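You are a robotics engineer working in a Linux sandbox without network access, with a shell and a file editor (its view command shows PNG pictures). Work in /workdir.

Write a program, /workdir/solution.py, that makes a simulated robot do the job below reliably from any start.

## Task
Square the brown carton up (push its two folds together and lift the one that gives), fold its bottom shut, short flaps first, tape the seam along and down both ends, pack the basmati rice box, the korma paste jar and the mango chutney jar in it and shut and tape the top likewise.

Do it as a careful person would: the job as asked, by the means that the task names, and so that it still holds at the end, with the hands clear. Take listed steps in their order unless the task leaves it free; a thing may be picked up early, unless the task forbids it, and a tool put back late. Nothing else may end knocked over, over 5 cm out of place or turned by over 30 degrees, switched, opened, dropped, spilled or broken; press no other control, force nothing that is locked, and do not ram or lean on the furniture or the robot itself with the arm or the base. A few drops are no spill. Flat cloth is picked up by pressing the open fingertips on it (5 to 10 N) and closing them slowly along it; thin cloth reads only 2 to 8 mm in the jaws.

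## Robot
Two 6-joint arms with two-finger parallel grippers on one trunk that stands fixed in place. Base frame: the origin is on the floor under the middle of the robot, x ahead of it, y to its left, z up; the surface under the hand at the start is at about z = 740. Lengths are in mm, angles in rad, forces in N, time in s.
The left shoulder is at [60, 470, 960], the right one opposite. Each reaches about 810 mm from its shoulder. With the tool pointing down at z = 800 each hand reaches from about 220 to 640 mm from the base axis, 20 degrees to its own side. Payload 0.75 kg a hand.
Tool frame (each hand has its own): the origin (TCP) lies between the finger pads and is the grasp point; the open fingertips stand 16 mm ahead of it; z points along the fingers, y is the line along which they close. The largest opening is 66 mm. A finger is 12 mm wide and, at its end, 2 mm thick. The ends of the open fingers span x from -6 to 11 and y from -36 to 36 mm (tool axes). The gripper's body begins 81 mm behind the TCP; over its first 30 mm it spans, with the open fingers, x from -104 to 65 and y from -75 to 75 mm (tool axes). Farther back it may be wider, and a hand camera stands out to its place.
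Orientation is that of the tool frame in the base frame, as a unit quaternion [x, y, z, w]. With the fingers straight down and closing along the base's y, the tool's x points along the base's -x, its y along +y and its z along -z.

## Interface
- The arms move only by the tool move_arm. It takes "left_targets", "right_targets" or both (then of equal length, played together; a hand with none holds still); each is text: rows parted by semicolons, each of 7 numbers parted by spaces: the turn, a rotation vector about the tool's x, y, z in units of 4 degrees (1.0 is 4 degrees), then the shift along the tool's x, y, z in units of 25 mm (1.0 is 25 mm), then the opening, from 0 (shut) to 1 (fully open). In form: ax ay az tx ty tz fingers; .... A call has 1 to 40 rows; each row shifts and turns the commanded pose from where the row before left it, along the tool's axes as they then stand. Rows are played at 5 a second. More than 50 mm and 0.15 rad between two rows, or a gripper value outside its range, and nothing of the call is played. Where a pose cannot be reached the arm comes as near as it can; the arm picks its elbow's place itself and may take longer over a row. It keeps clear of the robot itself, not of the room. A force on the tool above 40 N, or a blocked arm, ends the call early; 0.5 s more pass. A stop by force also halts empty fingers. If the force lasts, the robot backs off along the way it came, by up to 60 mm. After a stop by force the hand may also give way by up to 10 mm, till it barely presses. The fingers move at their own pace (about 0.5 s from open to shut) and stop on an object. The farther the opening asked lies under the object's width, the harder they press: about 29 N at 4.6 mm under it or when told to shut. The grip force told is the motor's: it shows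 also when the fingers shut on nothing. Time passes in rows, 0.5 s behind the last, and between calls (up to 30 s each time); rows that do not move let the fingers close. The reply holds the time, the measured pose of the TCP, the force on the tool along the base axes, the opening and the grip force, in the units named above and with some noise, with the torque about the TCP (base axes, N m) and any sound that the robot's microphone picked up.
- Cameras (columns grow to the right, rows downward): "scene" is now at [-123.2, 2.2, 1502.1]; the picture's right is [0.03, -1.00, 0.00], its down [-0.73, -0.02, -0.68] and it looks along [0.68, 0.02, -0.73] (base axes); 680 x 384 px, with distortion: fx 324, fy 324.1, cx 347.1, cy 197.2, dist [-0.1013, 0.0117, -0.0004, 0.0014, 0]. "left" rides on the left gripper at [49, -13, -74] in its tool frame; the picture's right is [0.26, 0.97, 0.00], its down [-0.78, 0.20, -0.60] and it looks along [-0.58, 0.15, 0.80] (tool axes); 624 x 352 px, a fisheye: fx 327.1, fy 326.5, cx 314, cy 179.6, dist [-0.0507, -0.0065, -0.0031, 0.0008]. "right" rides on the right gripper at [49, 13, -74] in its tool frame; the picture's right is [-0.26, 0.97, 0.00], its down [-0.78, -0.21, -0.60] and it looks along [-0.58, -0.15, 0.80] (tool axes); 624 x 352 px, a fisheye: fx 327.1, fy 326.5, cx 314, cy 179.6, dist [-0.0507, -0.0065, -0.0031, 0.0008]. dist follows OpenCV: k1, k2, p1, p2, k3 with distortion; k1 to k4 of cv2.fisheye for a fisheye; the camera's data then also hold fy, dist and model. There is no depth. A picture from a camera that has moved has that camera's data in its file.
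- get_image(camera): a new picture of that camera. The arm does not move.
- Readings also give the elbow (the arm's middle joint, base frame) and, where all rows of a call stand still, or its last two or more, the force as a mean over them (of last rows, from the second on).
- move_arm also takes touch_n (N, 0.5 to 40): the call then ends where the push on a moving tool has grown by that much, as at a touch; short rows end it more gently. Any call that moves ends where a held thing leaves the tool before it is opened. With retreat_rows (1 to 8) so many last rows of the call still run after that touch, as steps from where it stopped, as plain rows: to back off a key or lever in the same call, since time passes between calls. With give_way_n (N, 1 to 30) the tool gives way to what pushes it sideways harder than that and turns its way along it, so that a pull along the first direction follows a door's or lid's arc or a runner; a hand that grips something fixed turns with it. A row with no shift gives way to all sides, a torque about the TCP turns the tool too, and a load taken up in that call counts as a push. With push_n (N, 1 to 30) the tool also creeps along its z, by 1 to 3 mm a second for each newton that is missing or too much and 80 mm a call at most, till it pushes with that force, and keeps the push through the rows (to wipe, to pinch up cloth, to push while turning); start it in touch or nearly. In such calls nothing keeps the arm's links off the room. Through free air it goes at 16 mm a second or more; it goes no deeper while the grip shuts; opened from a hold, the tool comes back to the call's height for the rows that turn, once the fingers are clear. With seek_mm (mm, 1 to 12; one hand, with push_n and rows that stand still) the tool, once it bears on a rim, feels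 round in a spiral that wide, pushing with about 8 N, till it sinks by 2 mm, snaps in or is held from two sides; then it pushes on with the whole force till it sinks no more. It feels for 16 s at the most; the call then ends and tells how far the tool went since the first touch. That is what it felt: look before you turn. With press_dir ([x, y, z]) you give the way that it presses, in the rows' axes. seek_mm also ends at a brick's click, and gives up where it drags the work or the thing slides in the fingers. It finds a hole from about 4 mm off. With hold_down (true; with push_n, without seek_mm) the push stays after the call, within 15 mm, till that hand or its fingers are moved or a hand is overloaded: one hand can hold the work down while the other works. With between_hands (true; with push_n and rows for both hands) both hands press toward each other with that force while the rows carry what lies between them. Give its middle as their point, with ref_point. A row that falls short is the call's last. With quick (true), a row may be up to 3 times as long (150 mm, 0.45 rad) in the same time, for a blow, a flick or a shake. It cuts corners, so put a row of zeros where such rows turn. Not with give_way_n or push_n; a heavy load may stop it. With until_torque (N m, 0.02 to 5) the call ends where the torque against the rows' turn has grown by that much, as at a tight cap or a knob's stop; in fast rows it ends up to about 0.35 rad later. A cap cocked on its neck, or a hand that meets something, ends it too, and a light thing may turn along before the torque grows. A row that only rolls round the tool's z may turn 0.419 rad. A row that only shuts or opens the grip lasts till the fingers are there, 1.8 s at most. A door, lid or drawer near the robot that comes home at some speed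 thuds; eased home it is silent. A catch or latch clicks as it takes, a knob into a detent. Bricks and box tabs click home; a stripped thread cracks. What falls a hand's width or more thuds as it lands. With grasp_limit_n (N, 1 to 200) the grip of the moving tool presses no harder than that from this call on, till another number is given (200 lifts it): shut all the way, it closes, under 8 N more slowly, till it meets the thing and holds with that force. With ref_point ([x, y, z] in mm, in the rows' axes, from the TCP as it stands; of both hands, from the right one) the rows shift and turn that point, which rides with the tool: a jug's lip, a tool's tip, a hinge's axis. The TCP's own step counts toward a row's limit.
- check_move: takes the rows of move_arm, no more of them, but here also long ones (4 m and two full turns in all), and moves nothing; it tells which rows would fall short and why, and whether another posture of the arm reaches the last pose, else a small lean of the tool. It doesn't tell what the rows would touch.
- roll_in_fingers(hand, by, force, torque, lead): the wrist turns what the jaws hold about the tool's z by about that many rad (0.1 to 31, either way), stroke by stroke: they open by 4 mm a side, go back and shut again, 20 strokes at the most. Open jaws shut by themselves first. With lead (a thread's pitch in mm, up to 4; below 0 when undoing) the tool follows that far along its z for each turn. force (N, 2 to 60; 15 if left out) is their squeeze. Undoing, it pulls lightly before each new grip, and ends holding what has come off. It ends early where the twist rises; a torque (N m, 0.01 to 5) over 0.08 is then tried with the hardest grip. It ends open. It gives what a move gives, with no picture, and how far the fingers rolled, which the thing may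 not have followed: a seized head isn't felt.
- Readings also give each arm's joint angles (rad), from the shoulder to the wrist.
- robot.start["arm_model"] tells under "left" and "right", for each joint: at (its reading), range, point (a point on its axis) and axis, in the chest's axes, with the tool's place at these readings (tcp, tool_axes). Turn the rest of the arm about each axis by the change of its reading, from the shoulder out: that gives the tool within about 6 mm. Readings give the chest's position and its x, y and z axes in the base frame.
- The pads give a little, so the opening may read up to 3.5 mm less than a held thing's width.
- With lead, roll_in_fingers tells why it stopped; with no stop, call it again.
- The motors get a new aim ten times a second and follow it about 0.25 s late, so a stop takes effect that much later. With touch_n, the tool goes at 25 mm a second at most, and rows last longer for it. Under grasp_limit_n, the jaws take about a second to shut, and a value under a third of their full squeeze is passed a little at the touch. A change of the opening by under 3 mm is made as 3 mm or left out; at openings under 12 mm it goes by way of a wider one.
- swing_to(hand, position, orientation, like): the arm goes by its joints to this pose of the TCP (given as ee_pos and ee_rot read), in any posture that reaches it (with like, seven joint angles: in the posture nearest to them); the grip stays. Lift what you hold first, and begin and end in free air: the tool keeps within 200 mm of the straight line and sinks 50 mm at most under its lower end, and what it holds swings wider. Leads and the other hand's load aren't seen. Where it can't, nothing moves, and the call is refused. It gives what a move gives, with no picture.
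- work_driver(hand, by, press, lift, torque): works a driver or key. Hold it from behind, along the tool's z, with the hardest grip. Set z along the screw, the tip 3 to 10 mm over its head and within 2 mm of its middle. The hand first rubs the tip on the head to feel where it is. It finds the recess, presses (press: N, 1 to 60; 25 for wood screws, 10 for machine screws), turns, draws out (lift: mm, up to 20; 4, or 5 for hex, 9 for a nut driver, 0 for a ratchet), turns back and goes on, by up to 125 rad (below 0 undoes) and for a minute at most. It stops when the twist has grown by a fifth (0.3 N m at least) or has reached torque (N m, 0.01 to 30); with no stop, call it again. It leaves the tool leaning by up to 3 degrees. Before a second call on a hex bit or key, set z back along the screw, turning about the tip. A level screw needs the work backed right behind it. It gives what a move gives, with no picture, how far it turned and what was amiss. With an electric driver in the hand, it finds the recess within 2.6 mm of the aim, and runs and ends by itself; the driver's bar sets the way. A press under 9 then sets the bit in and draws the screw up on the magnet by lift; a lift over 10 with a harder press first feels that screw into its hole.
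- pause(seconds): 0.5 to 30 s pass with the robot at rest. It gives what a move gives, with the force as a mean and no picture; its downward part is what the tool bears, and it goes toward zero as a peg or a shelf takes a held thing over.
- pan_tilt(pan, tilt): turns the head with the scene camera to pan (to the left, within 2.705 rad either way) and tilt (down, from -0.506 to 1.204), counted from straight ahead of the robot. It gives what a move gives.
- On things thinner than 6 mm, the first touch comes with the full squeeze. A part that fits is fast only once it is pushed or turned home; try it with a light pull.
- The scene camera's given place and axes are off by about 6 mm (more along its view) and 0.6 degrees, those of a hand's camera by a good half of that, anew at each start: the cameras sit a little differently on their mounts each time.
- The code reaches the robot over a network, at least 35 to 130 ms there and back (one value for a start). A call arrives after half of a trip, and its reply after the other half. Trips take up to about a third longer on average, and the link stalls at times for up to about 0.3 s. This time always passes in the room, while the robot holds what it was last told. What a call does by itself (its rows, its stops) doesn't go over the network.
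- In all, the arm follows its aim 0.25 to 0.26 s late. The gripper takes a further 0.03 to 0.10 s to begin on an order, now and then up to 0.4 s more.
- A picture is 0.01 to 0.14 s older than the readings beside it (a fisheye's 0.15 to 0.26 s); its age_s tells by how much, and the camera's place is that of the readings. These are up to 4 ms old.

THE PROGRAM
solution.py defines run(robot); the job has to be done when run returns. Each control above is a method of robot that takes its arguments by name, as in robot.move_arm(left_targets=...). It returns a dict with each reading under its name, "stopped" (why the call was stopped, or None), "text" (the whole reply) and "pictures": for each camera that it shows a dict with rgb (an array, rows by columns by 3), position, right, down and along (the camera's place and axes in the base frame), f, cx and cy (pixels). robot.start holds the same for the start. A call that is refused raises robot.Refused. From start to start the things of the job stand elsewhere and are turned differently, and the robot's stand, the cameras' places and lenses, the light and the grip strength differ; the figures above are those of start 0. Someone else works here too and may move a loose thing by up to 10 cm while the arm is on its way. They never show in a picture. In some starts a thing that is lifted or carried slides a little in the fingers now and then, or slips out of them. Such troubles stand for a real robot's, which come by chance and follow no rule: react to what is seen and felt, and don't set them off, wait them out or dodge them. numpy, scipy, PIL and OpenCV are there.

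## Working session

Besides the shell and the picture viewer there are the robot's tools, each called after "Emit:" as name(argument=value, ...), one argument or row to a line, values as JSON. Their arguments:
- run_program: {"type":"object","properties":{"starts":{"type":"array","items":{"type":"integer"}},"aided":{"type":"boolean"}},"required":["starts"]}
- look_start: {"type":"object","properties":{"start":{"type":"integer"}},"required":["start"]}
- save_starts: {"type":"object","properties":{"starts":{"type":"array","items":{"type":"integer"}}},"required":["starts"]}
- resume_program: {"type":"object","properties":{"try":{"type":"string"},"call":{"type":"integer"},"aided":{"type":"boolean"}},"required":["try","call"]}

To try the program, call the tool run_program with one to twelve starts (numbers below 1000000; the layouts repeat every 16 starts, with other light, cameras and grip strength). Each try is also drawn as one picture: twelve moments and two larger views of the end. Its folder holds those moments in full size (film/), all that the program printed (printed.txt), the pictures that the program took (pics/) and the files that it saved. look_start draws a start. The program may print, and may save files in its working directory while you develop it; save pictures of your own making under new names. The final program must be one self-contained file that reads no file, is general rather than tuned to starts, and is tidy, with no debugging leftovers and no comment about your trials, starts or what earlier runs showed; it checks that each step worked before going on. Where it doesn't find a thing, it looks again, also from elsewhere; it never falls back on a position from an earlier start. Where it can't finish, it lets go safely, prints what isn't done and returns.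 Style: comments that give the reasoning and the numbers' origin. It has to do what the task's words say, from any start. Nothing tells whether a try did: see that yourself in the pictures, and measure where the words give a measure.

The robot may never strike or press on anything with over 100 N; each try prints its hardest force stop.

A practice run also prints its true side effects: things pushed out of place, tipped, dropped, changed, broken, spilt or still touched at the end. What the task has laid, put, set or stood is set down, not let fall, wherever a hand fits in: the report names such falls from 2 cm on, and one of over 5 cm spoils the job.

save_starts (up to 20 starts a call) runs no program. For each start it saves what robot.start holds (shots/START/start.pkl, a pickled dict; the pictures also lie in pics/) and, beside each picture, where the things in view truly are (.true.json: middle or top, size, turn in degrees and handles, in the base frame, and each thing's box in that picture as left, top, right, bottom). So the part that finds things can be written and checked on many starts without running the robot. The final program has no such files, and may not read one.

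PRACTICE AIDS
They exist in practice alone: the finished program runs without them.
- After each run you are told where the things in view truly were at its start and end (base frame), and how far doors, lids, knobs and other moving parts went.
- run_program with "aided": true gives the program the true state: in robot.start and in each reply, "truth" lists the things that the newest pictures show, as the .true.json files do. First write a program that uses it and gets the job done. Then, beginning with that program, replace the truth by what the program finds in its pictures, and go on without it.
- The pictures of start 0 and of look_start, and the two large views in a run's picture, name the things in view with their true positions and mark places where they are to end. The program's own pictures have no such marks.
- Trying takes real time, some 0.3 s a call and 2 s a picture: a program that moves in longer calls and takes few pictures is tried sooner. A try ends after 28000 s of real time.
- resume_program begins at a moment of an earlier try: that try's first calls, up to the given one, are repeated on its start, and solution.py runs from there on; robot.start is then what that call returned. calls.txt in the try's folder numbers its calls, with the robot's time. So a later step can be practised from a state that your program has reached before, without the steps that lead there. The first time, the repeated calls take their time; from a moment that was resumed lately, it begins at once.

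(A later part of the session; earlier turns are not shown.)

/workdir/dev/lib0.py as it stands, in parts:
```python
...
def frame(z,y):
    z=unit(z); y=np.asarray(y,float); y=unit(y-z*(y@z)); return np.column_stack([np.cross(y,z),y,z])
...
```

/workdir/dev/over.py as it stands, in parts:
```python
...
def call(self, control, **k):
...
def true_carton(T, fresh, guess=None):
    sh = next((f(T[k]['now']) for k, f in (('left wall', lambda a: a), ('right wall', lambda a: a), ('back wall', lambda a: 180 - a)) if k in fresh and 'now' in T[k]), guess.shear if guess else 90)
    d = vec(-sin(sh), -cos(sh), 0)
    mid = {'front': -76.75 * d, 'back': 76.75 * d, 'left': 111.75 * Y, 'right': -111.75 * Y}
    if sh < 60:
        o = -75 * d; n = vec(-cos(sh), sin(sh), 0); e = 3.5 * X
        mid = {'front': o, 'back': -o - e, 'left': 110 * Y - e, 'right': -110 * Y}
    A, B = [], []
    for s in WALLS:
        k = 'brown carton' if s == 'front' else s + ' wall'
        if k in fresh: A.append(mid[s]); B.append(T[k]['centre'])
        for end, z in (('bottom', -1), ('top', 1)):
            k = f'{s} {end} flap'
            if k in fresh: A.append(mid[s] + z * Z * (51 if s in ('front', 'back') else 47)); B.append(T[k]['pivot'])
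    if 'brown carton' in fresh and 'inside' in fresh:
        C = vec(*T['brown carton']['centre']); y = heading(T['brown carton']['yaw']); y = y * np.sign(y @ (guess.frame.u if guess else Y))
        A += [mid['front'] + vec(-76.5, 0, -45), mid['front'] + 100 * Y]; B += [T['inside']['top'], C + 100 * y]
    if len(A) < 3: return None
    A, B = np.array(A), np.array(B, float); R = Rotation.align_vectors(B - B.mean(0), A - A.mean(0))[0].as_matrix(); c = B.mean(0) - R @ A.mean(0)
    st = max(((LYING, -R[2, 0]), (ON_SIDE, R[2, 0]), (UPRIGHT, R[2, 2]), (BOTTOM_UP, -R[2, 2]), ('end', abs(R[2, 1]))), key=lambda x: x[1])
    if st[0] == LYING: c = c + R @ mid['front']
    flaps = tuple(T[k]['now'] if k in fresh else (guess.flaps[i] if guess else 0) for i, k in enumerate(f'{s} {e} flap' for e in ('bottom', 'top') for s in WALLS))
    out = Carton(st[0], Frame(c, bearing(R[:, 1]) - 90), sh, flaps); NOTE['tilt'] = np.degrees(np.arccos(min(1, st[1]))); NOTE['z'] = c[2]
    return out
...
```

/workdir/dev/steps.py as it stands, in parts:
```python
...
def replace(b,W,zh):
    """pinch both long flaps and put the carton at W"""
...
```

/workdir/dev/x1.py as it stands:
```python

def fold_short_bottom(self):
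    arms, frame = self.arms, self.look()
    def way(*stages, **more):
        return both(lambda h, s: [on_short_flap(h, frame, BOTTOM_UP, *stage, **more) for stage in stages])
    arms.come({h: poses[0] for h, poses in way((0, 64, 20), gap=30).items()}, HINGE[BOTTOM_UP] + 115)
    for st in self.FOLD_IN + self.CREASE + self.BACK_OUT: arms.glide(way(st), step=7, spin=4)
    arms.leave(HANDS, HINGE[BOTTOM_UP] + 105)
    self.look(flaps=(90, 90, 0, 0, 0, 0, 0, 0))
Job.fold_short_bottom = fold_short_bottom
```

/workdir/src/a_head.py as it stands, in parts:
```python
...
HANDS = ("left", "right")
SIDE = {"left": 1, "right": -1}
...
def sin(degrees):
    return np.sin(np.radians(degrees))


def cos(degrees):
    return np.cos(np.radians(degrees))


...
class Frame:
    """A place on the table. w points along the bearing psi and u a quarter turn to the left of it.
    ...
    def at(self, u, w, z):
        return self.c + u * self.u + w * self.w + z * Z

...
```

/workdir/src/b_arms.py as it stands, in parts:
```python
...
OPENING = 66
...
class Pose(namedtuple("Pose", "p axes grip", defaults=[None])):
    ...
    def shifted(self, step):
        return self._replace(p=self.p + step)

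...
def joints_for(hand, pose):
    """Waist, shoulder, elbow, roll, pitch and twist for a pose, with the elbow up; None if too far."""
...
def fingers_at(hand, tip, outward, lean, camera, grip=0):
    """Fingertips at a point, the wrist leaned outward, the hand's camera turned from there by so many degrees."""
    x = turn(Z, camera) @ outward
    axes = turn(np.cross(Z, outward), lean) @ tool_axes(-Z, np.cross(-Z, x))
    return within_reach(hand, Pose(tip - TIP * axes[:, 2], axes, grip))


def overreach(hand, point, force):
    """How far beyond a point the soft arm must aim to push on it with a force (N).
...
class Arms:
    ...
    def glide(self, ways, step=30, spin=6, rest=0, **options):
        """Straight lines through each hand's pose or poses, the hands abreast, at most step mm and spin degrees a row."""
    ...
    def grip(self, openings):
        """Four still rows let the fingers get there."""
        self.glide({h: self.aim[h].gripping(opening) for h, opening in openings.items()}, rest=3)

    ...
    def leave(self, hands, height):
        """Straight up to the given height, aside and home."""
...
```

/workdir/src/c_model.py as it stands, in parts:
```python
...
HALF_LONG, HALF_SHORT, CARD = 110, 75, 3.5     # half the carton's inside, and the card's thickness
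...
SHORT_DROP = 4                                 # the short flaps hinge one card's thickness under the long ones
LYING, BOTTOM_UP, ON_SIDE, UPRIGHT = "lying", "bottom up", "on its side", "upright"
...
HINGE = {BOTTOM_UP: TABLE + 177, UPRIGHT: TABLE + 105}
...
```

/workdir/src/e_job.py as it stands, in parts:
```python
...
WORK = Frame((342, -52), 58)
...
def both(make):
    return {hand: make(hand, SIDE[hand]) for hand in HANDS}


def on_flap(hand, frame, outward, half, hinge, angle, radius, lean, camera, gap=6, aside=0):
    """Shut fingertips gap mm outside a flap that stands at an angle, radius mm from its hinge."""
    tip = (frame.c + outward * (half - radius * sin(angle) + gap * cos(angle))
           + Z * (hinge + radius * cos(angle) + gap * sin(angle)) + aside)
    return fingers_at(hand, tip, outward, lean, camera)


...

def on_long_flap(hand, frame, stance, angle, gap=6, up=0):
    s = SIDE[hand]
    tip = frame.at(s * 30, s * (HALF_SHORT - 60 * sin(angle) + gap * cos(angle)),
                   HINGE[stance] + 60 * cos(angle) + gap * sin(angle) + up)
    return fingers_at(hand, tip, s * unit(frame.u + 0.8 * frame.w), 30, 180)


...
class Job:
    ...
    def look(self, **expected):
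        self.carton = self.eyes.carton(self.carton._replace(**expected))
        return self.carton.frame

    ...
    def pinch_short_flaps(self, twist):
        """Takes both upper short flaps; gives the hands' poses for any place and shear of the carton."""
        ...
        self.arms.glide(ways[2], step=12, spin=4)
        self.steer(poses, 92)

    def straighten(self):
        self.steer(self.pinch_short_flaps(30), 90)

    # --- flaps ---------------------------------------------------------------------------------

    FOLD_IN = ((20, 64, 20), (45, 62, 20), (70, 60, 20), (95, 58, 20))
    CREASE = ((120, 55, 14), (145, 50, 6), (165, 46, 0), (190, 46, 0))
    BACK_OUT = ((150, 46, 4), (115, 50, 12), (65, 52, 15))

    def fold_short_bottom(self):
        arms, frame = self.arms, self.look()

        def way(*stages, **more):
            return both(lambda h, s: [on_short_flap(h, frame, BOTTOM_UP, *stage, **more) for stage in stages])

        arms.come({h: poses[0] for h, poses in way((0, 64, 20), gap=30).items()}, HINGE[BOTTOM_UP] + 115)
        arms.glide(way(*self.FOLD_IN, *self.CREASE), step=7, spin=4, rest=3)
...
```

Emit:
resume_program(
  try="093_start2",
  call=131,
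  aided=true,
)

```text
start 2: the program ran to its end; ended at 253 s after 25 calls; force stops 1, the hardest at 40 N; side effects: kit carton left bottom is still touched; kit carton right bottom is still touched; picture: runs/094_start2/film.png
truly, at the start (base frame, mm): brown carton middle [401.0, -248.0, 742.0], turned -102.0 degrees; basmati rice box middle [400.0, 42.0, 773.0], turned 103.0 degrees; brown carton inside top [357.0, -239.0, 818.0], turned -102.0 degrees; korma paste jar middle [312.0, 194.0, 773.0], turned 125.0 degrees; mango chutney jar middle [545.0, 93.0, 773.0], turned -130.0 degrees; lid middle [312.0, 194.0, 802.0], turned 125.0 degrees; brown carton left bottom flap middle [325.0, -196.0, 748.0], turned to 0.0 degrees (shut 90.0, open 0.0); brown carton front bottom flap middle [314.0, -229.0, 742.0], turned to 0.0 degrees (shut 90.0, open 0.0); brown carton left wall middle [408.0, -214.0, 748.0], turned to 2.0 degrees (shut 90.0, open 0.0); gold star middle [395.0, 245.0, 777.0], turned -90.0 degrees; brown carton back bottom flap middle [282.0, -376.0, 751.0], turned to 0.0 degrees (shut 90.0, open 0.0); lid middle [545.0, 93.0, 802.0], turned -130.0 degrees; brown carton left top flap middle [491.0, -232.0, 748.0], turned to 0.0 degrees (shut 90.0, open 0.0); brown carton front top flap middle [487.0, -267.0, 742.0], turned to 0.0 degrees (shut 90.0, open 0.0); brown carton back wall middle [369.0, -395.0, 751.0], turned to 178.0 degrees (shut 90.0, open 0.0); wooden bead middle [330.0, 306.0, 752.0], turned 90.0 degrees
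truly, at the end (base frame, mm): brown carton middle [288.0, -121.0, 866.0], turned -30.0 degrees; basmati rice box middle [510.0, 183.0, 773.0], turned -178.0 degrees; brown carton inside top [327.0, -55.0, 911.0], turned -30.0 degrees; korma paste jar middle [302.0, 217.0, 773.0], turned 122.0 degrees; mango chutney jar middle [261.0, 296.0, 773.0], turned -139.0 degrees; brown carton right bottom flap middle [408.0, -97.0, 930.0], turned to 63.6 degrees (shut 90.0, open 0.0); brown carton left bottom flap middle [268.0, -28.0, 929.0], turned to 65.4 degrees (shut 90.0, open 0.0); brown carton left wall middle [242.0, -5.0, 866.0], turned to 79.9 degrees (shut 90.0, open 0.0); brown carton right wall middle [434.0, -119.0, 866.0], turned to 79.9 degrees (shut 90.0, open 0.0); brown carton back bottom flap middle [393.0, 6.0, 954.0], turned to -16.8 degrees (shut 90.0, open 0.0); brown carton front bottom flap middle [282.0, -131.0, 953.0], turned to -18.5 degrees (shut 90.0, open 0.0); brown carton back wall middle [387.0, -3.0, 866.0], turned to 100.1 degrees (shut 90.0, open 0.0); brown carton left top flap middle [241.0, -5.0, 782.0], turned to -1.4 degrees (shut 90.0, open 0.0); brown carton right top flap middle [435.0, -119.0, 782.0], turned to -1.5 degrees (shut 90.0, open 0.0); brown carton back top flap middle [387.0, -4.0, 778.0], turned to 1.9 degrees (shut 90.0, open 0.0); brown carton front top flap middle [288.0, -121.0, 778.0], turned to 0.2 degrees (shut 90.0, open 0.0)
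truly, parts that move: brown carton left bottom flap turns from 90 (shut) to 0 (open) degrees: 0 at the start, 0 to 65.7 on the way, 65.4 at the end; brown carton front bottom flap turns from 90 (shut) to 0 (open) degrees: 0 at the start, -31.1 to 0.2 on the way, -18.5 at the end; brown carton left wall turns from 90 (shut) to 0 (open) degrees: 2 at the start, 2 to 134.4 on the way, 79.9 at the end; brown carton back bottom flap turns from 90 (shut) to 0 (open) degrees: 0 at the start, -26.6 to 0 on the way, -16.8 at the end; brown carton left top flap turns from 90 (shut) to 0 (open) degrees: 0 at the start, -1.6 to 0 on the way, -1.4 at the end; brown carton front top flap turns from 90 (shut) to 0 (open) degrees: 0 at the start, -2.5 to 8.7 on the way, 0.2 at the end; brown carton back wall turns from 90 (shut) to 0 (open) degrees: 178 at the start, 45.6 to 178 on the way, 100.1 at the end; brown carton right bottom flap turns from 90 (shut) to 0 (open) degrees: -0 at the start, -4.6 to 63.9 on the way, 63.6 at the end
```

```bash
cd /workdir && ./rr 220
```

```text
#### 094_start2
== 5 square @131 t=209 real 106
  [132] l [ 281  181 1016] e[-2  5 -4] F[-5  6 -2] w49.0 | r [ 283 -221 1015] e[ 2 -6 -5] F[-4 -6 -1] w49.3 | (356,-19) -0 t0 bbf=-6 lw=32
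  [133] l [ 351   91 1012] e[ 2  3 -8] F[-9 10 -5] w49.0 | r [ 352 -136 1015] e[-1 -4 -5] F[-8 -8 -4] w49.3 | (356,-19) -0 t0 bbf=-6 lw=32
  [134] l [350  91 972] e[ 1  3 -3] F[ 1 -1  4] w49.0 | r [ 354 -132  974] e[ 0  0 -2] F[1 2 3] w49.3 | (352,-19) 0 t2 bbf=-6 lw=32
  [135] l [351  90 971] e[ 2  2 -4] F[ 0 -2  2] w2.5 | r [ 354 -131  972] e[ 0  1 -3] F[2 3 4] w2.5 | (352,-21) -1 t1 bbf=-6 lw=29 rbf=2
  [136] l [344  56 971] e[-8 -4 -4] F[-4  3  2] w2.5 | r [ 349 -156  972] e[-3  4 -4] F[5 7 8] w2.5 | (346,-45) -3 t0 bbf=-6 ftf=-2 lbf=2 lw=134 rbf=-5
  [137] l [303  48 970] e[ 9  3 -5] F[  8 -10   8] w2.2 | r [ 397 -148  971] e[-3 -1 -4] F[-7 -8  0] w2.5 | (351,-44) 21 t0 bbf=-6 ftf=9 lbf=2 lw=115 rbf=-4
  [138] l [249   7 970] e[ 0  1 -5] F[-6 13 -2] w2.2 | r [ 437 -115  971] e[ 2 -4 -4] F[-10 -12   1] w2.5 | (343,-49) 52 t0 bbf=-6 btf=2 ftf=-2 lbf=2 lw=97 rbf=-3
   [139] bottom up [343.5 -48.9] psi 52.3 sh 97 flaps [ 2 -3  0 -6 -1 -2 -2  2] tilt 0 z 866 
  [140] l [240  -5 970] e[-2  1 -5] F[-4 12 -1] w2.2 | r [ 440 -109  971] e[ 1 -5 -4] F[-1 -1  7] w2.5 | (340,-53) 58 t0 bbf=-6 btf=2 ftf=-2 lbf=2 lw=97 rbf=-3
   [141] bottom up [340.5 -52.5] psi 57.7 sh 97 flaps [ 2 -3  0 -6 -1 -2 -2  2] tilt 0 z 866 
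  [142] l [241  -5 969] e[-1  1 -6] F[-5 12 -3] w39.2 | r [ 438 -106  968] e[-1 -2 -7] F[-2 -3  2] w39.2 | (338,-54) 60 t0 bbf=-6
  [143] l [ 240   -5 1014] e[-2  2 -9] F[-5 15 -5] w39.2 | r [ 438 -104 1014] e[-1  0 -9] F[-11 -10  -6] w39.2 | (338,-54) 60 t0 bbf=-6
  [144] l [ 204   94 1014] e[ 1 -3 -9] F[  4 -11   2] w39.2 | r [ 361 -181 1012] e[  1   0 -11] F[9 8 3] w39.2 | (338,-54) 60 t0 bbf=-6
  [145] l [ 302  469 1056] e[ 99 372  34] F[8 0 2] w39.2 | 
  [146] r [ 302 -469 1056] e[ -58 -289   33] F[6 0 2] w39.2 | 
   [147] bottom up [330.  -50.1] psi 60.2 sh 97 flaps [ 2 -3  0 -6 -1 -2 -2  2] tilt 0 z 866 
== 6 fold_short_bottom @147 t=239 real 175
   [148] bottom up [330.  -50.1] psi 60.2 sh 97 flaps [ 2 -3  0 -6 -1 -2 -2  2] tilt 0 z 866 
  [149] l [ 170  132 1026] e[ 0  5 -6] F[-2  8 -3] w0.0 | r [ 373 -197 1024] e[-1 -2 -8] F[-9 -6 -3] w0.0 | (338,-54) 60 t0 bbf=-6
  [150] l [203  21 990] e[-1 -1 -2] F[-1 -1  4] w0.0 | r [ 457 -123  987] e[ 1 -1 -5] F[2 1 4] w0.0 | (338,-54) 60 t0 bbf=-6
  [151] l [234   0 983] e[-10   1  -8] F[-6 12 -1] w0.0 | r [ 430 -112  972] e[ 14 -13 -19] F[16  7  1] w0.0 | (332,-57) 60 t0 bbf=-6 lbf=11 lw=74 rbf=11
  [152] l [246 -14 972] e[-18  -1  -4] F[-8 12  5] w0.0 | r [ 414 -104  963] e[ 18 -16 -13] F[19  9  4] w0.0 | (331,-60) 60 t0 bbf=-9 fbf=-7 ftf=2 lbf=31 lw=73 rbf=34
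  [153] l [256 -25 960] e[-21  -5   6] F[-10  12  13] w0.0 | r [404 -97 952] e[ 21 -17  -2] F[16  5 10] w0.0 | (330,-61) 59 t0 bbf=-17 btf=-2 fbf=-17 ftf=3 lbf=52 lw=74 rbf=51
  [154] l [261 -30 949] e[-19  -8  20] F[-10  11  28] w0.0 | r [400 -94 944] e[ 20 -16  15] F[ 8 -3 25] w0.0 | (330,-62) 59 t0 bbf=-27 btf=-2 fbf=-31 ftf=3 lbf=66 lw=74 rbf=62
    >>[155] stopped in row 4 (left hand): the force on the tool passed its limit at 40 N (the readings are from after the stop); the commanded pose is now the measured one
  [155] l [270 -26 950] e[-5 -8 44] F[ 4 -8  6] w0.0 | r [405 -96 945] e[ 20 -15  39] F[ -8 -10  -1] w0.0 | (338,-62) 60 t0 bbf=-17 btf=2 fbf=-18 lbf=65 lw=80 rbf=64
    for st in self.FOLD_IN + self.CREASE + self.BACK_OUT: arms.glide(way(st), step=7, spin=4)
<run_path>.Setback: stopped in row 4 (left hand): the force on the tool passed its limit at 40 N (the readings are from after the stop); the commanded pose is now the measured one
```

```bash
cd /workdir && ls runs/094_start2/pics | head -80; cat work/mont.py; sed -n 140,160p runs/094_start2/calls.txt
```

```text
162_right.json
162_right.png
172_scene.json
172_scene.png
174_scene.json
174_scene.png
180_scene.json
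180_scene.png
181_scene.json
181_scene.png
190_scene.json
190_scene.png
import sys,cv2,numpy as np
def mont(files,cols,scale=1,out='work/m.png',labels=True):
    ims=[]
    for f in files:
        im=cv2.imread(f) if isinstance(f,str) else f
        im=cv2.resize(im,None,fx=scale,fy=scale,interpolation=cv2.INTER_CUBIC if scale>1 else cv2.INTER_AREA)
        if labels and isinstance(f,str): cv2.putText(im,f[-28:],(4,14),0,0.45,(0,255,255),1)
        ims.append(im)
    h=max(i.shape[0] for i in ims);w=max(i.shape[1] for i in ims)
    rows=(len(ims)+cols-1)//cols
    M=np.zeros((rows*h,cols*w,3),np.uint8)
    for k,i in enumerate(ims): M[(k//cols)*h:(k//cols)*h+i.shape[0],(k%cols)*w:(k%cols)*w+i.shape[1]]=i
    cv2.imwrite(out,M)
if __name__=='__main__':
    mont(sys.argv[4:],int(sys.argv[2]),float(sys.argv[3]),sys.argv[1])
140 229.4 s move_arm
141 229.4 s get_image
142 231.2 s move_arm
143 232.6 s move_arm
144 234.5 s move_arm
145 237.0 s swing_to
146 238.6 s swing_to
147 238.7 s get_image
148 238.7 s get_image
149 243.7 s move_arm
150 245.9 s move_arm
151 247.8 s move_arm
152 249.2 s move_arm
153 250.5 s move_arm
154 251.9 s move_arm
155 253.2 s move_arm
156 253.3 s get_image
```

```bash
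cd /workdir && ls runs/094_start2/film; python3 - <<'EOF'
import cv2,glob,numpy as np
fs=sorted(glob.glob('/workdir/runs/094_start2/film/*'))
print(cv2.imread(fs[0]).shape)
ims=[cv2.imread(f) for f in fs[-6:]]
h,w=ims[0].shape[:2]
ims=[cv2.resize(i[int(h*.15):int(h*.8),int(w*.35):int(w*.8)],None,fx=1.7*680/w,fy=1.7*680/w,interpolation=cv2.INTER_CUBIC) for i in ims]
cv2.imwrite('/workdir/work/m.png',np.vstack([np.hstack(ims[:3]),np.hstack(ims[3:])]))
EOF
```

```text
00_151s.png
01_159s.png
02_181s.png
03_191s.png
04_201s.png
05_212s.png
06_228s.png
07_229s.png
08_239s.png
09_239s.png
10_253s.png
11_253s.png
(400, 640, 3)
```

View /workdir/work/m.png

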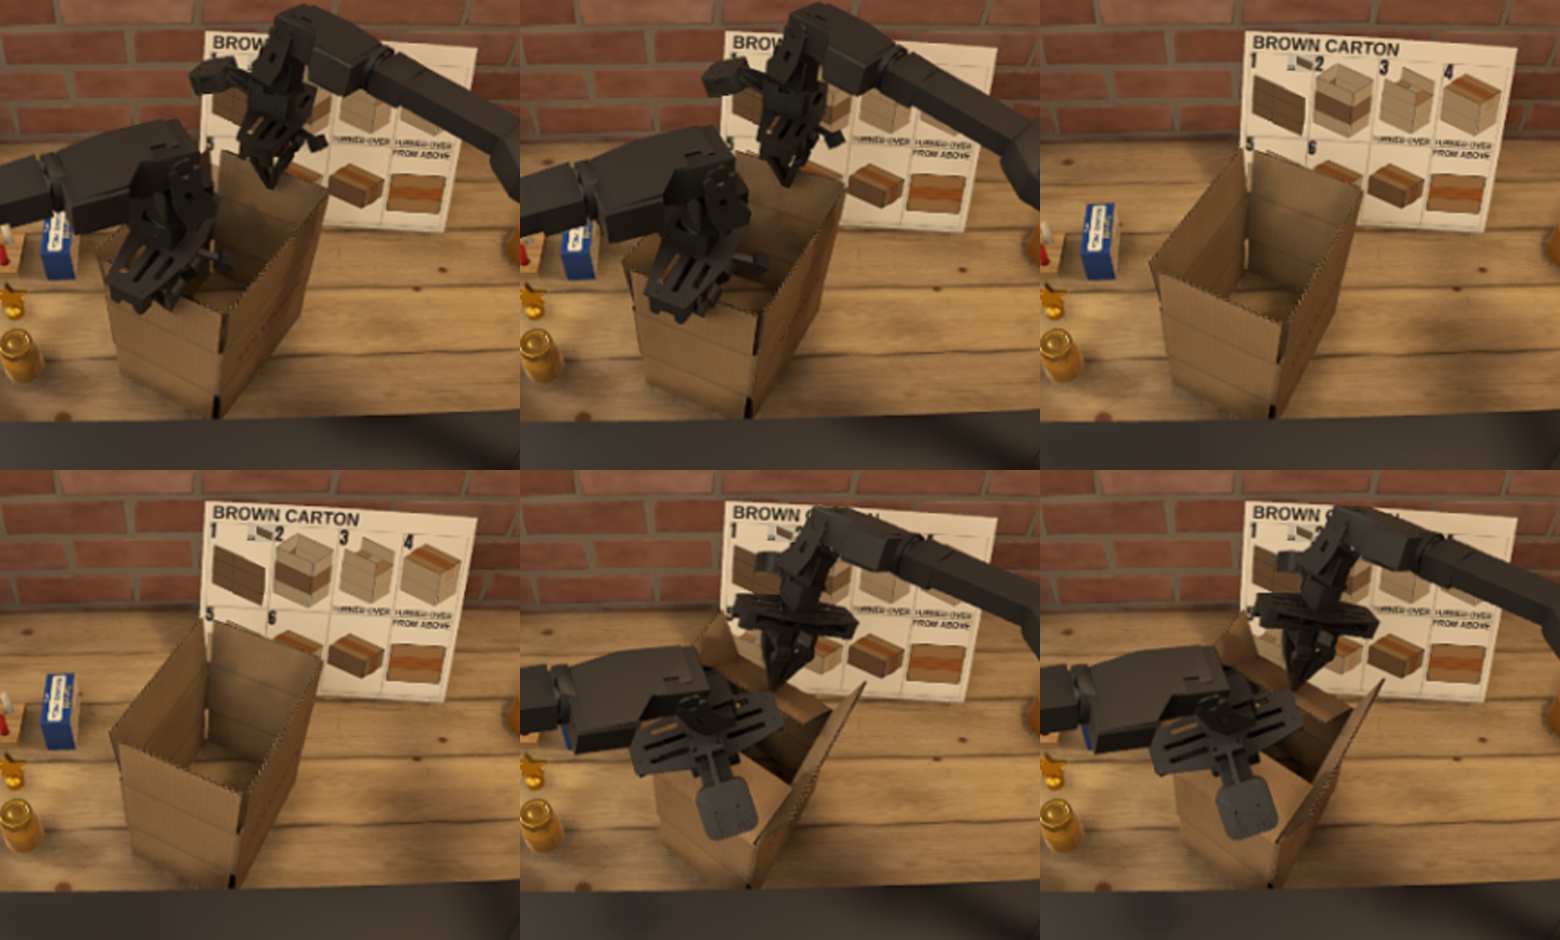

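```bash
cd /workdir && python3 - <<'EOF'
s=open('dev/over.py').read()
s=s.replace("if k in fresh and 'now' in T[k]), guess.shear if guess else 90)","if k in fresh and 'now' in T[k]), T['left wall']['now'] if 'left wall' in T else guess.shear if guess else 90)")
s=s.replace("T[k]['now'] if k in fresh else (guess.flaps[i] if guess else 0)","T[k]['now'] if k in T else (guess.flaps[i] if guess else 0)")
open('dev/over.py','w').write(s)
s=open('src/e_job.py').read()
a=s.index("def on_flap("); b=s.index("def on_long_flap(")
s=s[:a]+'''def on_flap(hand, frame, outward, half, hinge, angle, radius, lean, camera, grip=0, gap=6, aside=0):
    """Fingertips gap mm outside a flap that stands at an angle, radius mm from its hinge."""
    tip = (frame.c + outward * (half - radius * sin(angle) + gap * cos(angle))
           + Z * (hinge + radius * cos(angle) + gap * sin(angle)) + aside)
    return fingers_at(hand, tip, outward, lean, camera, grip)


def on_short_flap(hand, frame, stance, angle, radius, lean, camera=225, grip=0, push=0, **more):
    outward = SIDE[hand] * frame.u
    pose = on_flap(hand, frame, outward, HALF_LONG, HINGE[stance] - SHORT_DROP, angle, radius, lean, camera, grip, **more)
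    return pose.shifted(overreach(hand, pose.p, -push * outward))


'''+s[b:]
s=s.replace('''    FOLD_IN = ((20, 64, 20), (45, 62, 20), (70, 60, 20), (95, 58, 20))
''','''    FOLD_IN = ((20, 64, 20), (45, 62, 20), (70, 60, 20), (95, 58, 20))
    SQUARELY = ((20, 62, 22, 180, 1, 3), (45, 60, 24, 180, 1, 3), (70, 58, 26, 180, 1, 2), (92, 56, 26, 180, 1, 1),
                (98, 56, 24, 190, 0))
''')
s=s.replace("way((0, 64, 20), gap=30).items()}, HINGE[BOTTOM_UP] + 115)\n        arms.glide(way(*self.FOLD_IN, *self.CREASE)","way((0, 62, 22, 180, 1), gap=30).items()}, HINGE[BOTTOM_UP] + 115)\n        arms.glide(way(*self.SQUARELY, *self.CREASE)")
open('src/e_job.py','w').write(s)
s=open('dev/x1.py').read()
s=s.replace("(0, 64, 20)","(0, 62, 22, 180, 1)").replace("self.FOLD_IN","self.SQUARELY")
open('dev/x1.py','w').write(s)
EOF
./bld last=8 from=094_start2@147 loud=6:1,7:1,8:1 x=dev/x1.py
```

```text
(no output)
```

Emit:
resume_program(
  try="094_start2",
  call=147,
  aided=true,
)

```text
start 2: the program ran to its end; ended at 304 s after 35 calls; force stops 0; side effects: none; picture: runs/095_start2/film.png
truly, at the start (base frame, mm): brown carton middle [401.0, -248.0, 742.0], turned -102.0 degrees; basmati rice box middle [400.0, 42.0, 773.0], turned 103.0 degrees; brown carton inside top [357.0, -239.0, 818.0], turned -102.0 degrees; korma paste jar middle [312.0, 194.0, 773.0], turned 125.0 degrees; mango chutney jar middle [545.0, 93.0, 773.0], turned -130.0 degrees; lid middle [312.0, 194.0, 802.0], turned 125.0 degrees; brown carton left bottom flap middle [325.0, -196.0, 748.0], turned to 0.0 degrees (shut 90.0, open 0.0); brown carton front bottom flap middle [314.0, -229.0, 742.0], turned to 0.0 degrees (shut 90.0, open 0.0); brown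 carton left wall middle [408.0, -214.0, 748.0], turned to 2.0 degrees (shut 90.0, open 0.0); gold star middle [395.0, 245.0, 777.0], turned -90.0 degrees; brown carton back bottom flap middle [282.0, -376.0, 751.0], turned to 0.0 degrees (shut 90.0, open 0.0); lid middle [545.0, 93.0, 802.0], turned -130.0 degrees; brown carton left top flap middle [491.0, -232.0, 748.0], turned to 0.0 degrees (shut 90.0, open 0.0); brown carton front top flap middle [487.0, -267.0, 742.0], turned to 0.0 degrees (shut 90.0, open 0.0); brown carton back wall middle [369.0, -395.0, 751.0], turned to 178.0 degrees (shut 90.0, open 0.0); wooden bead middle [330.0, 306.0, 752.0], turned 90.0 degrees
truly, at the end (base frame, mm): brown carton middle [339.0, -174.0, 883.0], turned 49.0 degrees; basmati rice box middle [510.0, 183.0, 773.0], turned -178.0 degrees; korma paste jar middle [302.0, 217.0, 773.0], turned 122.0 degrees; mango chutney jar middle [261.0, 296.0, 773.0], turned -139.0 degrees; brown carton front bottom flap middle [272.0, -117.0, 897.0], turned to 1.5 degrees (shut 90.0, open 0.0); brown carton right bottom flap middle [369.0, 5.0, 837.0], turned to 9.9 degrees (shut 90.0, open 0.0); brown carton back bottom flap middle [325.0, -32.0, 759.0], turned to -38.1 degrees (shut 90.0, open 0.0); brown carton left bottom flap middle [227.0, -160.0, 839.0], turned to -0.6 degrees (shut 90.0, open 0.0); brown carton right wall middle [436.0, -46.0, 827.0], turned to 48.3 degrees (shut 90.0, open 0.0); brown carton back wall middle [389.0, -86.0, 769.0], turned to 131.7 degrees (shut 90.0, open 0.0); brown carton left wall middle [291.0, -215.0, 825.0], turned to 48.3 degrees (shut 90.0, open 0.0); lid middle [302.0, 217.0, 802.0], turned 122.0 degrees; brown carton front top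 flap middle [405.0, -231.0, 867.0], turned to 2.4 degrees (shut 90.0, open 0.0); brown carton right top flap middle [500.0, -100.0, 813.0], turned to 0.4 degrees (shut 90.0, open 0.0); brown carton left top flap middle [354.0, -269.0, 810.0], turned to -1.1 degrees (shut 90.0, open 0.0); gold star middle [395.0, 245.0, 777.0], turned -90.0 degrees
truly, parts that move: brown carton left bottom flap turns from 90 (shut) to 0 (open) degrees: 0 at the start, -3.5 to 14.5 on the way, -0.6 at the end; brown carton front bottom flap turns from 90 (shut) to 0 (open) degrees: 0 at the start, -10.9 to 1.8 on the way, 1.5 at the end; brown carton left wall turns from 90 (shut) to 0 (open) degrees: 2 at the start, 2 to 134.4 on the way, 48.3 at the end; brown carton back bottom flap turns from 90 (shut) to 0 (open) degrees: 0 at the start, -94.1 to 0 on the way, -38.1 at the end; brown carton left top flap turns from 90 (shut) to 0 (open) degrees: 0 at the start, -1.9 to 0 on the way, -1.1 at the end; brown carton front top flap turns from 90 (shut) to 0 (open) degrees: 0 at the start, -2.5 to 8.7 on the way, 2.4 at the end; brown carton back wall turns from 90 (shut) to 0 (open) degrees: 178 at the start, 45.6 to 178 on the way, 131.7 at the end; brown carton right bottom flap turns from 90 (shut) to 0 (open) degrees: 0 at the start, -4.6 to 30.2 on the way, 9.9 at the end
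```

```bash
cd /workdir && ./rr 200
```

```text
#### 095_start2
== 6 fold_short_bottom @147 t=239 real 64
   [148] bottom up [337.9 -54. ] psi 60.2 sh 90 flaps [ 2 -1  0 -6 -1 -2 -1  1] tilt 0 z 866 
  [149] l [ 176  126 1027] e[ 0  3 -5] F[0 3 1] w65.9 | r [ 380 -200 1026] e[ 0 -3 -6] F[-9 -5 -4] w65.9 | (338,-54) 60 t0 bbf=-6
  [150] l [209  17 988] e[-2 -1 -2] F[ 0 -1  4] w65.9 | r [ 466 -128  983] e[ 1 -1 -6] F[-9 -6 -2] w65.9 | (338,-54) 60 t0 bbf=-6
  [151] l [241  -3 980] e[-17  -1  -9] F[-8 12 -2] w65.9 | r [ 432 -110  970] e[ 14 -14 -18] F[16  8 -1] w65.9 | (339,-58) 82 t0 bbf=-8 lbf=8 lw=63 rbf=12
  [152] l [248 -19 969] e[-28  -6  -5] F[-7 10  2] w65.9 | r [ 422 -107  965] e[ 24 -21  -9] F[21  7  6] w65.2 | (339,-68) 87 t0 bbf=-12 fbf=-7 lbf=13 lw=48 rbf=20
  [153] l [270 -24 955] e[-16  -3   2] F[-6  8 12] w65.5 | r [ 422 -106  960] e[ 34 -25   8] F[20  2 17] w65.9 | (347,-78) 88 t0 bbf=-24 btf=-2 fbf=-11 lbf=14 lw=35 rbf=29
  [154] l [273 -25 928] e[-14  -2  -3] F[-5  4 10] w65.5 | r [ 422 -105  956] e[ 34 -23  24] F[19  0 29] w64.4 | (346,-84) 93 t0 bbf=-26 fbf=-7 lbf=2 lw=33 rbf=30
  [155] l [282 -21 918] e[-4  3 -8] F[-4 13  0] w0.0 | r [392 -87 922] e[ 2 -3 -4] F[5 3 3] w0.0 | (348,-50) 108 t0 bbf=-10 lbf=2 lw=26 rbf=12
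  [156] l [260 -31 907] e[-23  -9   1] F[-9 10  6] w0.0 | r [410 -98 899] e[ 17 -12  -8] F[19 10  4] w0.0 | (346,-68) 106 t0 bbf=-10 fbf=-6 ftf=2 lbf=7 lw=22 rbf=12
  [157] l [251 -29 909] e[-19 -14  18] F[-9  7 16] w0.0 | r [419 -96 899] e[13 -3  8] F[11  6 15] w0.0 | (346,-67) 106 t0 bbf=-16 fbf=-6 ftf=2 lbf=7 lw=22 rbf=17
  [158] l [244 -24 912] e[-14 -16  26] F[-6  6 23] w0.0 | r [426 -97 903] e[ 8  3 17] F[ 8  4 23] w0.0 | (345,-66) 106 t0 bbf=-17 fbf=-4 lbf=6 lw=22 rbf=19
  [159] l [236 -16 911] e[ -5 -17  29] F[  2 -14  31] w0.0 | r [428 -95 903] e[-8 15 20] F[-12  -7  20] w0.0 | (346,-67) 106 t0 bbf=-18 ftf=2 lbf=-4 lw=22 rbf=20
  [160] l [246 -26 911] e[-20 -14  19] F[-10  11  19] w0.0 | r [420 -98 900] e[10 -2  8] F[ 6  4 11] w0.0 | (346,-69) 106 t0 bbf=-19 fbf=-3 ftf=4 lbf=4 ltf=-2 lw=22 rbf=20
  [161] l [260 -30 909] e[-22  -8  -4] F[-4 -7  8] w0.0 | r [ 406 -100  904] e[ 11 -13  -9] F[-4 -9 -4] w0.0 | (345,-78) 105 t1 bbf=-11 fbf=-4 lbf=5 lw=18 rbf=12
  [162] l [276 -18 930] e[ -2   2 -26] F[ 3 -7 -4] w0.0 | r [398 -91 945] e[ -1  -3 -11] F[-8 -8 -3] w0.0 | (325,-77) 117 t1 bbf=-8 lw=35 rbf=11
  [163] l [ 235   81 1008] e[  2   0 -14] F[  4 -11   3] w0.0 | r [ 326 -169 1012] e[  1   2 -10] F[9 9 3] w0.0 | (304,-74) 118 t0 bbf=-8 lw=51 rbf=11
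  [164] l [ 302  470 1056] e[ 69 389  34] F[ 8 -1  1] w0.0 | 
  [165] r [ 301 -469 1057] e[ -24 -298   35] F[7 0 3] w0.0 | 
   no carton in truth {'mango chutney jar', 'lid', 'brown carton', 'wooden bead', 'red tree stand', 'korma paste jar', 'red candle', 'basmati rice box', 'white candle', 'front bottom flap'}
== 7 fold_long_bottom @167 t=273 real 126
  [168] l [ 294  152 1025] e[-2  4 -7] F[-5  5 -1] w0.0 | r [ 244 -252 1029] e[ 0  0 -3] F[ 0 -1  3] w0.0 | (304,-75) 118 t0 bbf=-8 lw=51 rbf=11
  [169] l [360  62 987] e[-2  3 -4] F[ 1 -1  5] w0.0 | r [ 316 -169  987] e[ 1 -1 -4] F[0 1 4] w0.0 | (304,-74) 118 t0 bbf=-8 lw=51 rbf=11
  [170] l [319 -18 929] e[2 1 3] F[-1  3  8] w0.0 | r [362 -96 922] e[ 3 -6 -4] F[ 1 -1  4] w0.0 | (324,-67) 117 t0 bbf=-8 btf=-2 fbf=2 lw=21 rbf=10
  [171] l [323   1 980] e[ -2   4 -25] F[ 0 -1 -6] w0.0 | r [ 349 -107  985] e[ -1  -2 -19] F[ 1  1 -7] w0.0 | (323,-62) 115 t2 bbf=-8 fbf=2 lw=27 rbf=10
  [172] l [ 273   94 1011] e[  1   1 -11] F[ 4 -9  1] w0.0 | r [ 283 -191 1013] e[ 1  0 -9] F[8 6 1] w0.0 | (310,-58) 109 t0 bbf=-8 lw=50 rbf=10
  [173] l [ 302  469 1056] e[ 30 376  34] F[7 0 2] w0.0 | 
  [174] r [ 302 -469 1056] e[  20 -278   34] F[8 0 1] w0.0 | 
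   no carton in truth {'mango chutney jar', 'lid', 'brown carton', 'white candle', 'wooden bead', 'red tree stand', 'korma paste jar', 'red candle', 'basmati rice box', 'red tape gun', 'front bottom f
== 8 tape @176 t=294 real 164
  [177] l [ 220   94 1012] e[-5  7 -7] F[-2  9 -1] w65.9 | (311,-58) 109 t0 bbf=-8 lw=50 rbf=10
  [178] l [ 268  -13 1010] e[0 1 2] F[-3  8  8] w65.5 | (327,-84) 114 t0 bbf=-6 btf=-2 ftf=3 lw=47 rbf=10
  [179] l [272 -13 926] e[3 1 0] F[1 0 7] w65.5 | (367,-146) 117 t1 bbf=-94 btf=-15 lw=49 rbf=10
  [180] l [270 -13 922] e[ 2  1 -4] F[ 0 -1  3] w43.6 | (364,-130) 140 t10 bbf=-38 btf=-5 ftf=2 lw=48 rbf=10
   [181] on its side [ 364.  -130.5] psi 139.4 sh 48 flaps [ -1  10   2 -38  -1   0   2  -5] tilt 10 z 828 WRONG STANCE
    frame = self.look(flaps=shut)
    self.carton = self.eyes.carton(self.carton._replace(**expected))
    if c.stance != guess.stance: raise GiveUp('stance')
<run_path>.GiveUp: stance
```

```bash
cd /workdir && cat > dev/x1.py <<'EOF'

def fold_short_bottom(self):
    arms, frame = self.arms, self.look()
    poses = self.pinch_short_flaps(30)
    cam = {h: np.sign((arms.aim[h].axes[:, 0] @ np.cross(Z, SIDE[h] * frame.u))) for h in HANDS}; print('cam', cam, [joints_for(h, arms.aim[h]) for h in HANDS])
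    def way(angle, radius, lean, camera=135, jaws=0, push=0):
        def one(h, s):
            out = s * frame.u
            p = on_flap(h, frame, out, HALF_LONG, HINGE[BOTTOM_UP] - SHORT_DROP, angle, radius, lean, camera * cam[h], jaws / OPENING, gap=4 if camera == 90 else 6)
            return p.shifted(overreach(h, p.p, -push * out) + jaws / 2 * (Z * sin(lean) - out * cos(lean)))
        return both(one)
    arms.grip({h: 20 / OPENING for h in HANDS})
    for st in ((0, 56, 8, 90, 20, 0), (12, 56, 12, 90, 20, 1), (25, 56, 16, 90, 20, 2), (40, 56, 20, 90, 20, 3), (55, 56, 22, 90, 20, 2), (70, 58, 22, 110, 0, 2), (95, 58, 20, 135, 0, 0)) + self.CREASE + self.BACK_OUT:
        arms.glide(way(*st), step=7, spin=4)
    arms.leave(HANDS, HINGE[BOTTOM_UP] + 105)
    self.look(flaps=(90, 90, 0, 0, 0, 0, 0, 0))
Job.fold_short_bottom = fold_short_bottom
EOF
./bld last=6 from=094_start2@147 loud=6:1,7:1,8:1 x=dev/x1.py
```

```text
(no output)
```

Emit:
resume_program(
  try="094_start2",
  call=147,
  aided=true,
)

```text
start 2: the program ran to its end; ended at 262 s after 16 calls; force stops 1, the hardest at 40 N; side effects: kit carton left bottom is still touched; kit carton back bottom is still touched; kit carton right bottom is still touched; picture: runs/096_start2/film.png
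truly, at the start (base frame, mm): brown carton middle [401.0, -248.0, 742.0], turned -102.0 degrees; basmati rice box middle [400.0, 42.0, 773.0], turned 103.0 degrees; brown carton inside top [357.0, -239.0, 818.0], turned -102.0 degrees; korma paste jar middle [312.0, 194.0, 773.0], turned 125.0 degrees; mango chutney jar middle [545.0, 93.0, 773.0], turned -130.0 degrees; lid middle [312.0, 194.0, 802.0], turned 125.0 degrees; brown carton left bottom flap middle [325.0, -196.0, 748.0], turned to 0.0 degrees (shut 90.0, open 0.0); brown carton front bottom flap middle [314.0, -229.0, 742.0], turned to 0.0 degrees (shut 90.0, open 0.0); brown carton left wall middle [408.0, -214.0, 748.0], turned to 2.0 degrees (shut 90.0, open 0.0); gold star middle [395.0, 245.0, 777.0], turned -90.0 degrees; brown carton back bottom flap middle [282.0, -376.0, 751.0], turned to 0.0 degrees (shut 90.0, open 0.0); lid middle [545.0, 93.0, 802.0], turned -130.0 degrees; brown carton left top flap middle [491.0, -232.0, 748.0], turned to 0.0 degrees (shut 90.0, open 0.0); brown carton front top flap middle [487.0, -267.0, 742.0], turned to 0.0 degrees (shut 90.0, open 0.0); brown carton back wall middle [369.0, -395.0, 751.0], turned to 178.0 degrees (shut 90.0, open 0.0); wooden bead middle [330.0, 306.0, 752.0], turned 90.0 degrees
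truly, at the end (base frame, mm): brown carton middle [335.0, -143.0, 866.0], turned -36.0 degrees; basmati rice box middle [510.0, 183.0, 773.0], turned -178.0 degrees; brown carton inside top [380.0, -81.0, 911.0], turned -36.0 degrees; korma paste jar middle [302.0, 217.0, 773.0], turned 122.0 degrees; mango chutney jar middle [261.0, 296.0, 773.0], turned -139.0 degrees; brown carton left bottom flap middle [307.0, -30.0, 950.0], turned to -15.2 degrees (shut 90.0, open 0.0); brown carton back wall middle [468.0, -67.0, 866.0], turned to 114.8 degrees (shut 90.0, open 0.0); brown carton back bottom flap middle [476.0, -57.0, 953.0], turned to -20.0 degrees (shut 90.0, open 0.0); brown carton front bottom flap middle [335.0, -144.0, 955.0], turned to -1.5 degrees (shut 90.0, open 0.0); brown carton left wall middle [312.0, -39.0, 866.0], turned to 65.2 degrees (shut 90.0, open 0.0); brown carton right bottom flap middle [479.0, -149.0, 941.0], turned to 42.8 degrees (shut 90.0, open 0.0); brown carton right wall middle [492.0, -172.0, 866.0], turned to 65.2 degrees (shut 90.0, open 0.0); brown carton back top flap middle [467.0, -69.0, 778.0], turned to 3.4 degrees (shut 90.0, open 0.0); brown carton front top flap middle [334.0, -145.0, 778.0], turned to -2.8 degrees (shut 90.0, open 0.0); brown carton left top flap middle [311.0, -38.0, 782.0], turned to -1.2 degrees (shut 90.0, open 0.0); brown carton right top flap middle [492.0, -172.0, 782.0], turned to -1.3 degrees (shut 90.0, open 0.0)
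truly, parts that move: brown carton left bottom flap turns from 90 (shut) to 0 (open) degrees: 0 at the start, -22.2 to 12.5 on the way, -15.2 at the end; brown carton front bottom flap turns from 90 (shut) to 0 (open) degrees: 0 at the start, -1.5 to 0 on the way, -1.5 at the end; brown carton left wall turns from 90 (shut) to 0 (open) degrees: 2 at the start, 2 to 90.2 on the way, 65.2 at the end; brown carton back bottom flap turns from 90 (shut) to 0 (open) degrees: 0 at the start, -20 to 0 on the way, -20 at the end; brown carton left top flap turns from 90 (shut) to 0 (open) degrees: 0 at the start, -1.4 to 0 on the way, -1.2 at the end; brown carton front top flap turns from 90 (shut) to 0 (open) degrees: 0 at the start, -2.8 to 2.3 on the way, -2.8 at the end; brown carton back wall turns from 90 (shut) to 0 (open) degrees: 178 at the start, 89.8 to 178 on the way, 114.8 at the end; brown carton right bottom flap turns from 90 (shut) to 0 (open) degrees: -1.1 at the start, -2.9 to 53.7 on the way, 42.8 at the end
```

```bash
cd /workdir && ./rr 200
```

```text
#### 096_start2
== 6 fold_short_bottom @147 t=239 real 0
   [148] bottom up [337.9 -54. ] psi 60.2 sh 90 flaps [ 2 -1  0 -6 -1 -2 -1  1] tilt 0 z 866 
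  [149] l [ 201  108 1012] e[-1  5 -8] F[-3  8 -2] w49.3 | r [ 352 -188 1013] e[-2 -2 -7] F[-6 -6 -2] w49.3 | (338,-54) 60 t0 bbf=-6
  [150] l [ 244    2 1015] e[ 2  2 -5] F[-6 15 -6] w49.3 | r [ 434 -109 1012] e[ 1  0 -8] F[-14 -12  -6] w49.3 | (338,-54) 60 t0 bbf=-6
  [151] l [244   2 966] e[ 2  2 -9] F[ 3 -8  3] w49.3 | r [ 435 -109  960] e[  1   0 -15] F[12 11  3] w49.3 | (338,-54) 60 t0 bbf=-6
  [152] l [243   2 964] e[  1   1 -12] F[ 2 -4  2] w2.2 | r [ 436 -113  957] e[  3  -4 -18] F[5 4 0] w2.5 | (338,-55) 60 t0 bbf=-6 lbf=3 rbf=-3
cam {'left': np.float64(-1.0), 'right': np.float64(-1.0)} [array([-68.8,  30.5,  62. ,   0. ,  87.5,  50.8]), array([ 44.1,  34.6,  55.1,   0. ,  90.3, -16.4])]
  [153] l [244   2 962] e[  1   1 -13] F[  5 -12   3] w20.2 | r [ 435 -111  956] e[  2  -2 -19] F[15 13  3] w20.5 | (338,-56) 61 t0 bbf=-6
  [154] l [247  -1 967] e[  1   0 -19] F[  4 -15   1] w20.5 | r [ 430 -109  979] e[ 0 -2 -7] F[-13 -11  -5] w20.5 | (338,-56) 61 t0 bbf=-6
  [155] l [252  -6 968] e[ -5   0 -19] F[  4 -14   2] w20.9 | r [ 426 -108  980] e[ 7 -9 -6] F[-6 -9 -2] w20.9 | (340,-59) 61 t0 bbf=-6 lbf=5 lw=77 rbf=8
  [156] l [257 -13 968] e[-12  -2 -16] F[  1 -10   5] w21.2 | r [ 423 -105  979] e[ 17 -14  -5] F[ 4 -1  2] w21.2 | (343,-63) 61 t1 bbf=-6 lbf=11 lw=73 rbf=18
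  [157] l [261 -20 968] e[-20  -5  -8] F[-4 -7 10] w21.2 | r [ 414 -100  972] e[ 21 -16  -5] F[9 0 4] w21.2 | (348,-69) 62 t0 bbf=-10 lbf=12 lw=74 rbf=37
  [158] l [264 -26 969] e[-23  -5   2] F[-8  5 12] w21.6 | r [408 -98 961] e[ 21 -17  -6] F[14  2  8] w21.2 | (353,-74) 63 t0 bbf=-15 ftf=2 lbf=12 lw=77 rbf=54
  [159] l [289 -24 962] e[ 2 -3  9] F[ 2 -7 15] w2.5 | r [388 -81 948] e[ 0  0 -5] F[6 6 5] w0.0 | (403,-94) 64 t8 bbf=-9 ftf=2 lbf=-12 lw=70 rbf=30
  [160] l [298 -28 963] e[10 -3 34] F[-4 12 24] w6.8 | r [392 -84 927] e[ 4 -1 -2] F[10  7  9] w0.0 | (406,-106) 60 t3 bbf=-15 lbf=-20 lw=69 rbf=39
  [161] l [303 -29 963] e[20 -7 57] F[-4 16 32] w6.8 | r [400 -88 910] e[ 7 -3  4] F[ 9  7 12] w0.0 | (407,-109) 58 t1 bbf=-18 ftf=-2 lbf=-22 lw=68 rbf=43
    >>[162] stopped in row 3 (left hand): the force on the tool passed its limit at 40 N (the readings are from after the stop); the commanded pose is now the measured one
  [162] l [310 -26 966] e[ 40 -10  74] F[  6 -11   8] w4.0 | r [403 -89 904] e[-3  4 13] F[-6 -7 -1] w0.0 | (402,-105) 54 t0 bbf=-20 btf=3 ftf=-3 lbf=-15 lw=65 rbf=43
    arms.glide(way(*st), step=7, spin=4)
<run_path>.Setback: stopped in row 3 (left hand): the force on the tool passed its limit at 40 N (the readings are from after the stop); the commanded pose is now the measured one
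```

```bash
cd /workdir && cat > dev/x1.py <<'EOF'

def fold_short_bottom(self):
    arms, frame = self.arms, self.look()
    poses = self.pinch_short_flaps(30)
    for most in (90, 148, 160, 168):
        print('most', most)
        f = Frame(WORK.c, 58 - (most - 90) / 2)
        arms.glide(poses(f, most), step=12, spin=4, rest=2)
        arms.glide(poses(WORK, 92), step=12, spin=4, rest=1)
        arms.grip({h: 20 / OPENING for h in HANDS})
        for d in (26, -26, 0): arms.glide(poses(Frame(WORK.at(d, 0, 0), 58), 90), step=12, rest=1)
        arms.call('pause', seconds=10); arms.grip({h: 0.6 for h in HANDS})
        arms.grip({h: 0 for h in HANDS})
Job.fold_short_bottom = fold_short_bottom
EOF
sed -i 's/ and not 88 < TRUTH\[k\]\[.now.\] < 92 and k not in/ and (k == "left wall" or not 88 < TRUTH[k]["now"] < 92) and k not in/' dev/over.py
./bld last=6 from=094_start2@147 loud=6:1,7:1,8:1 x=dev/x1.py
```

```text
(no output)
```

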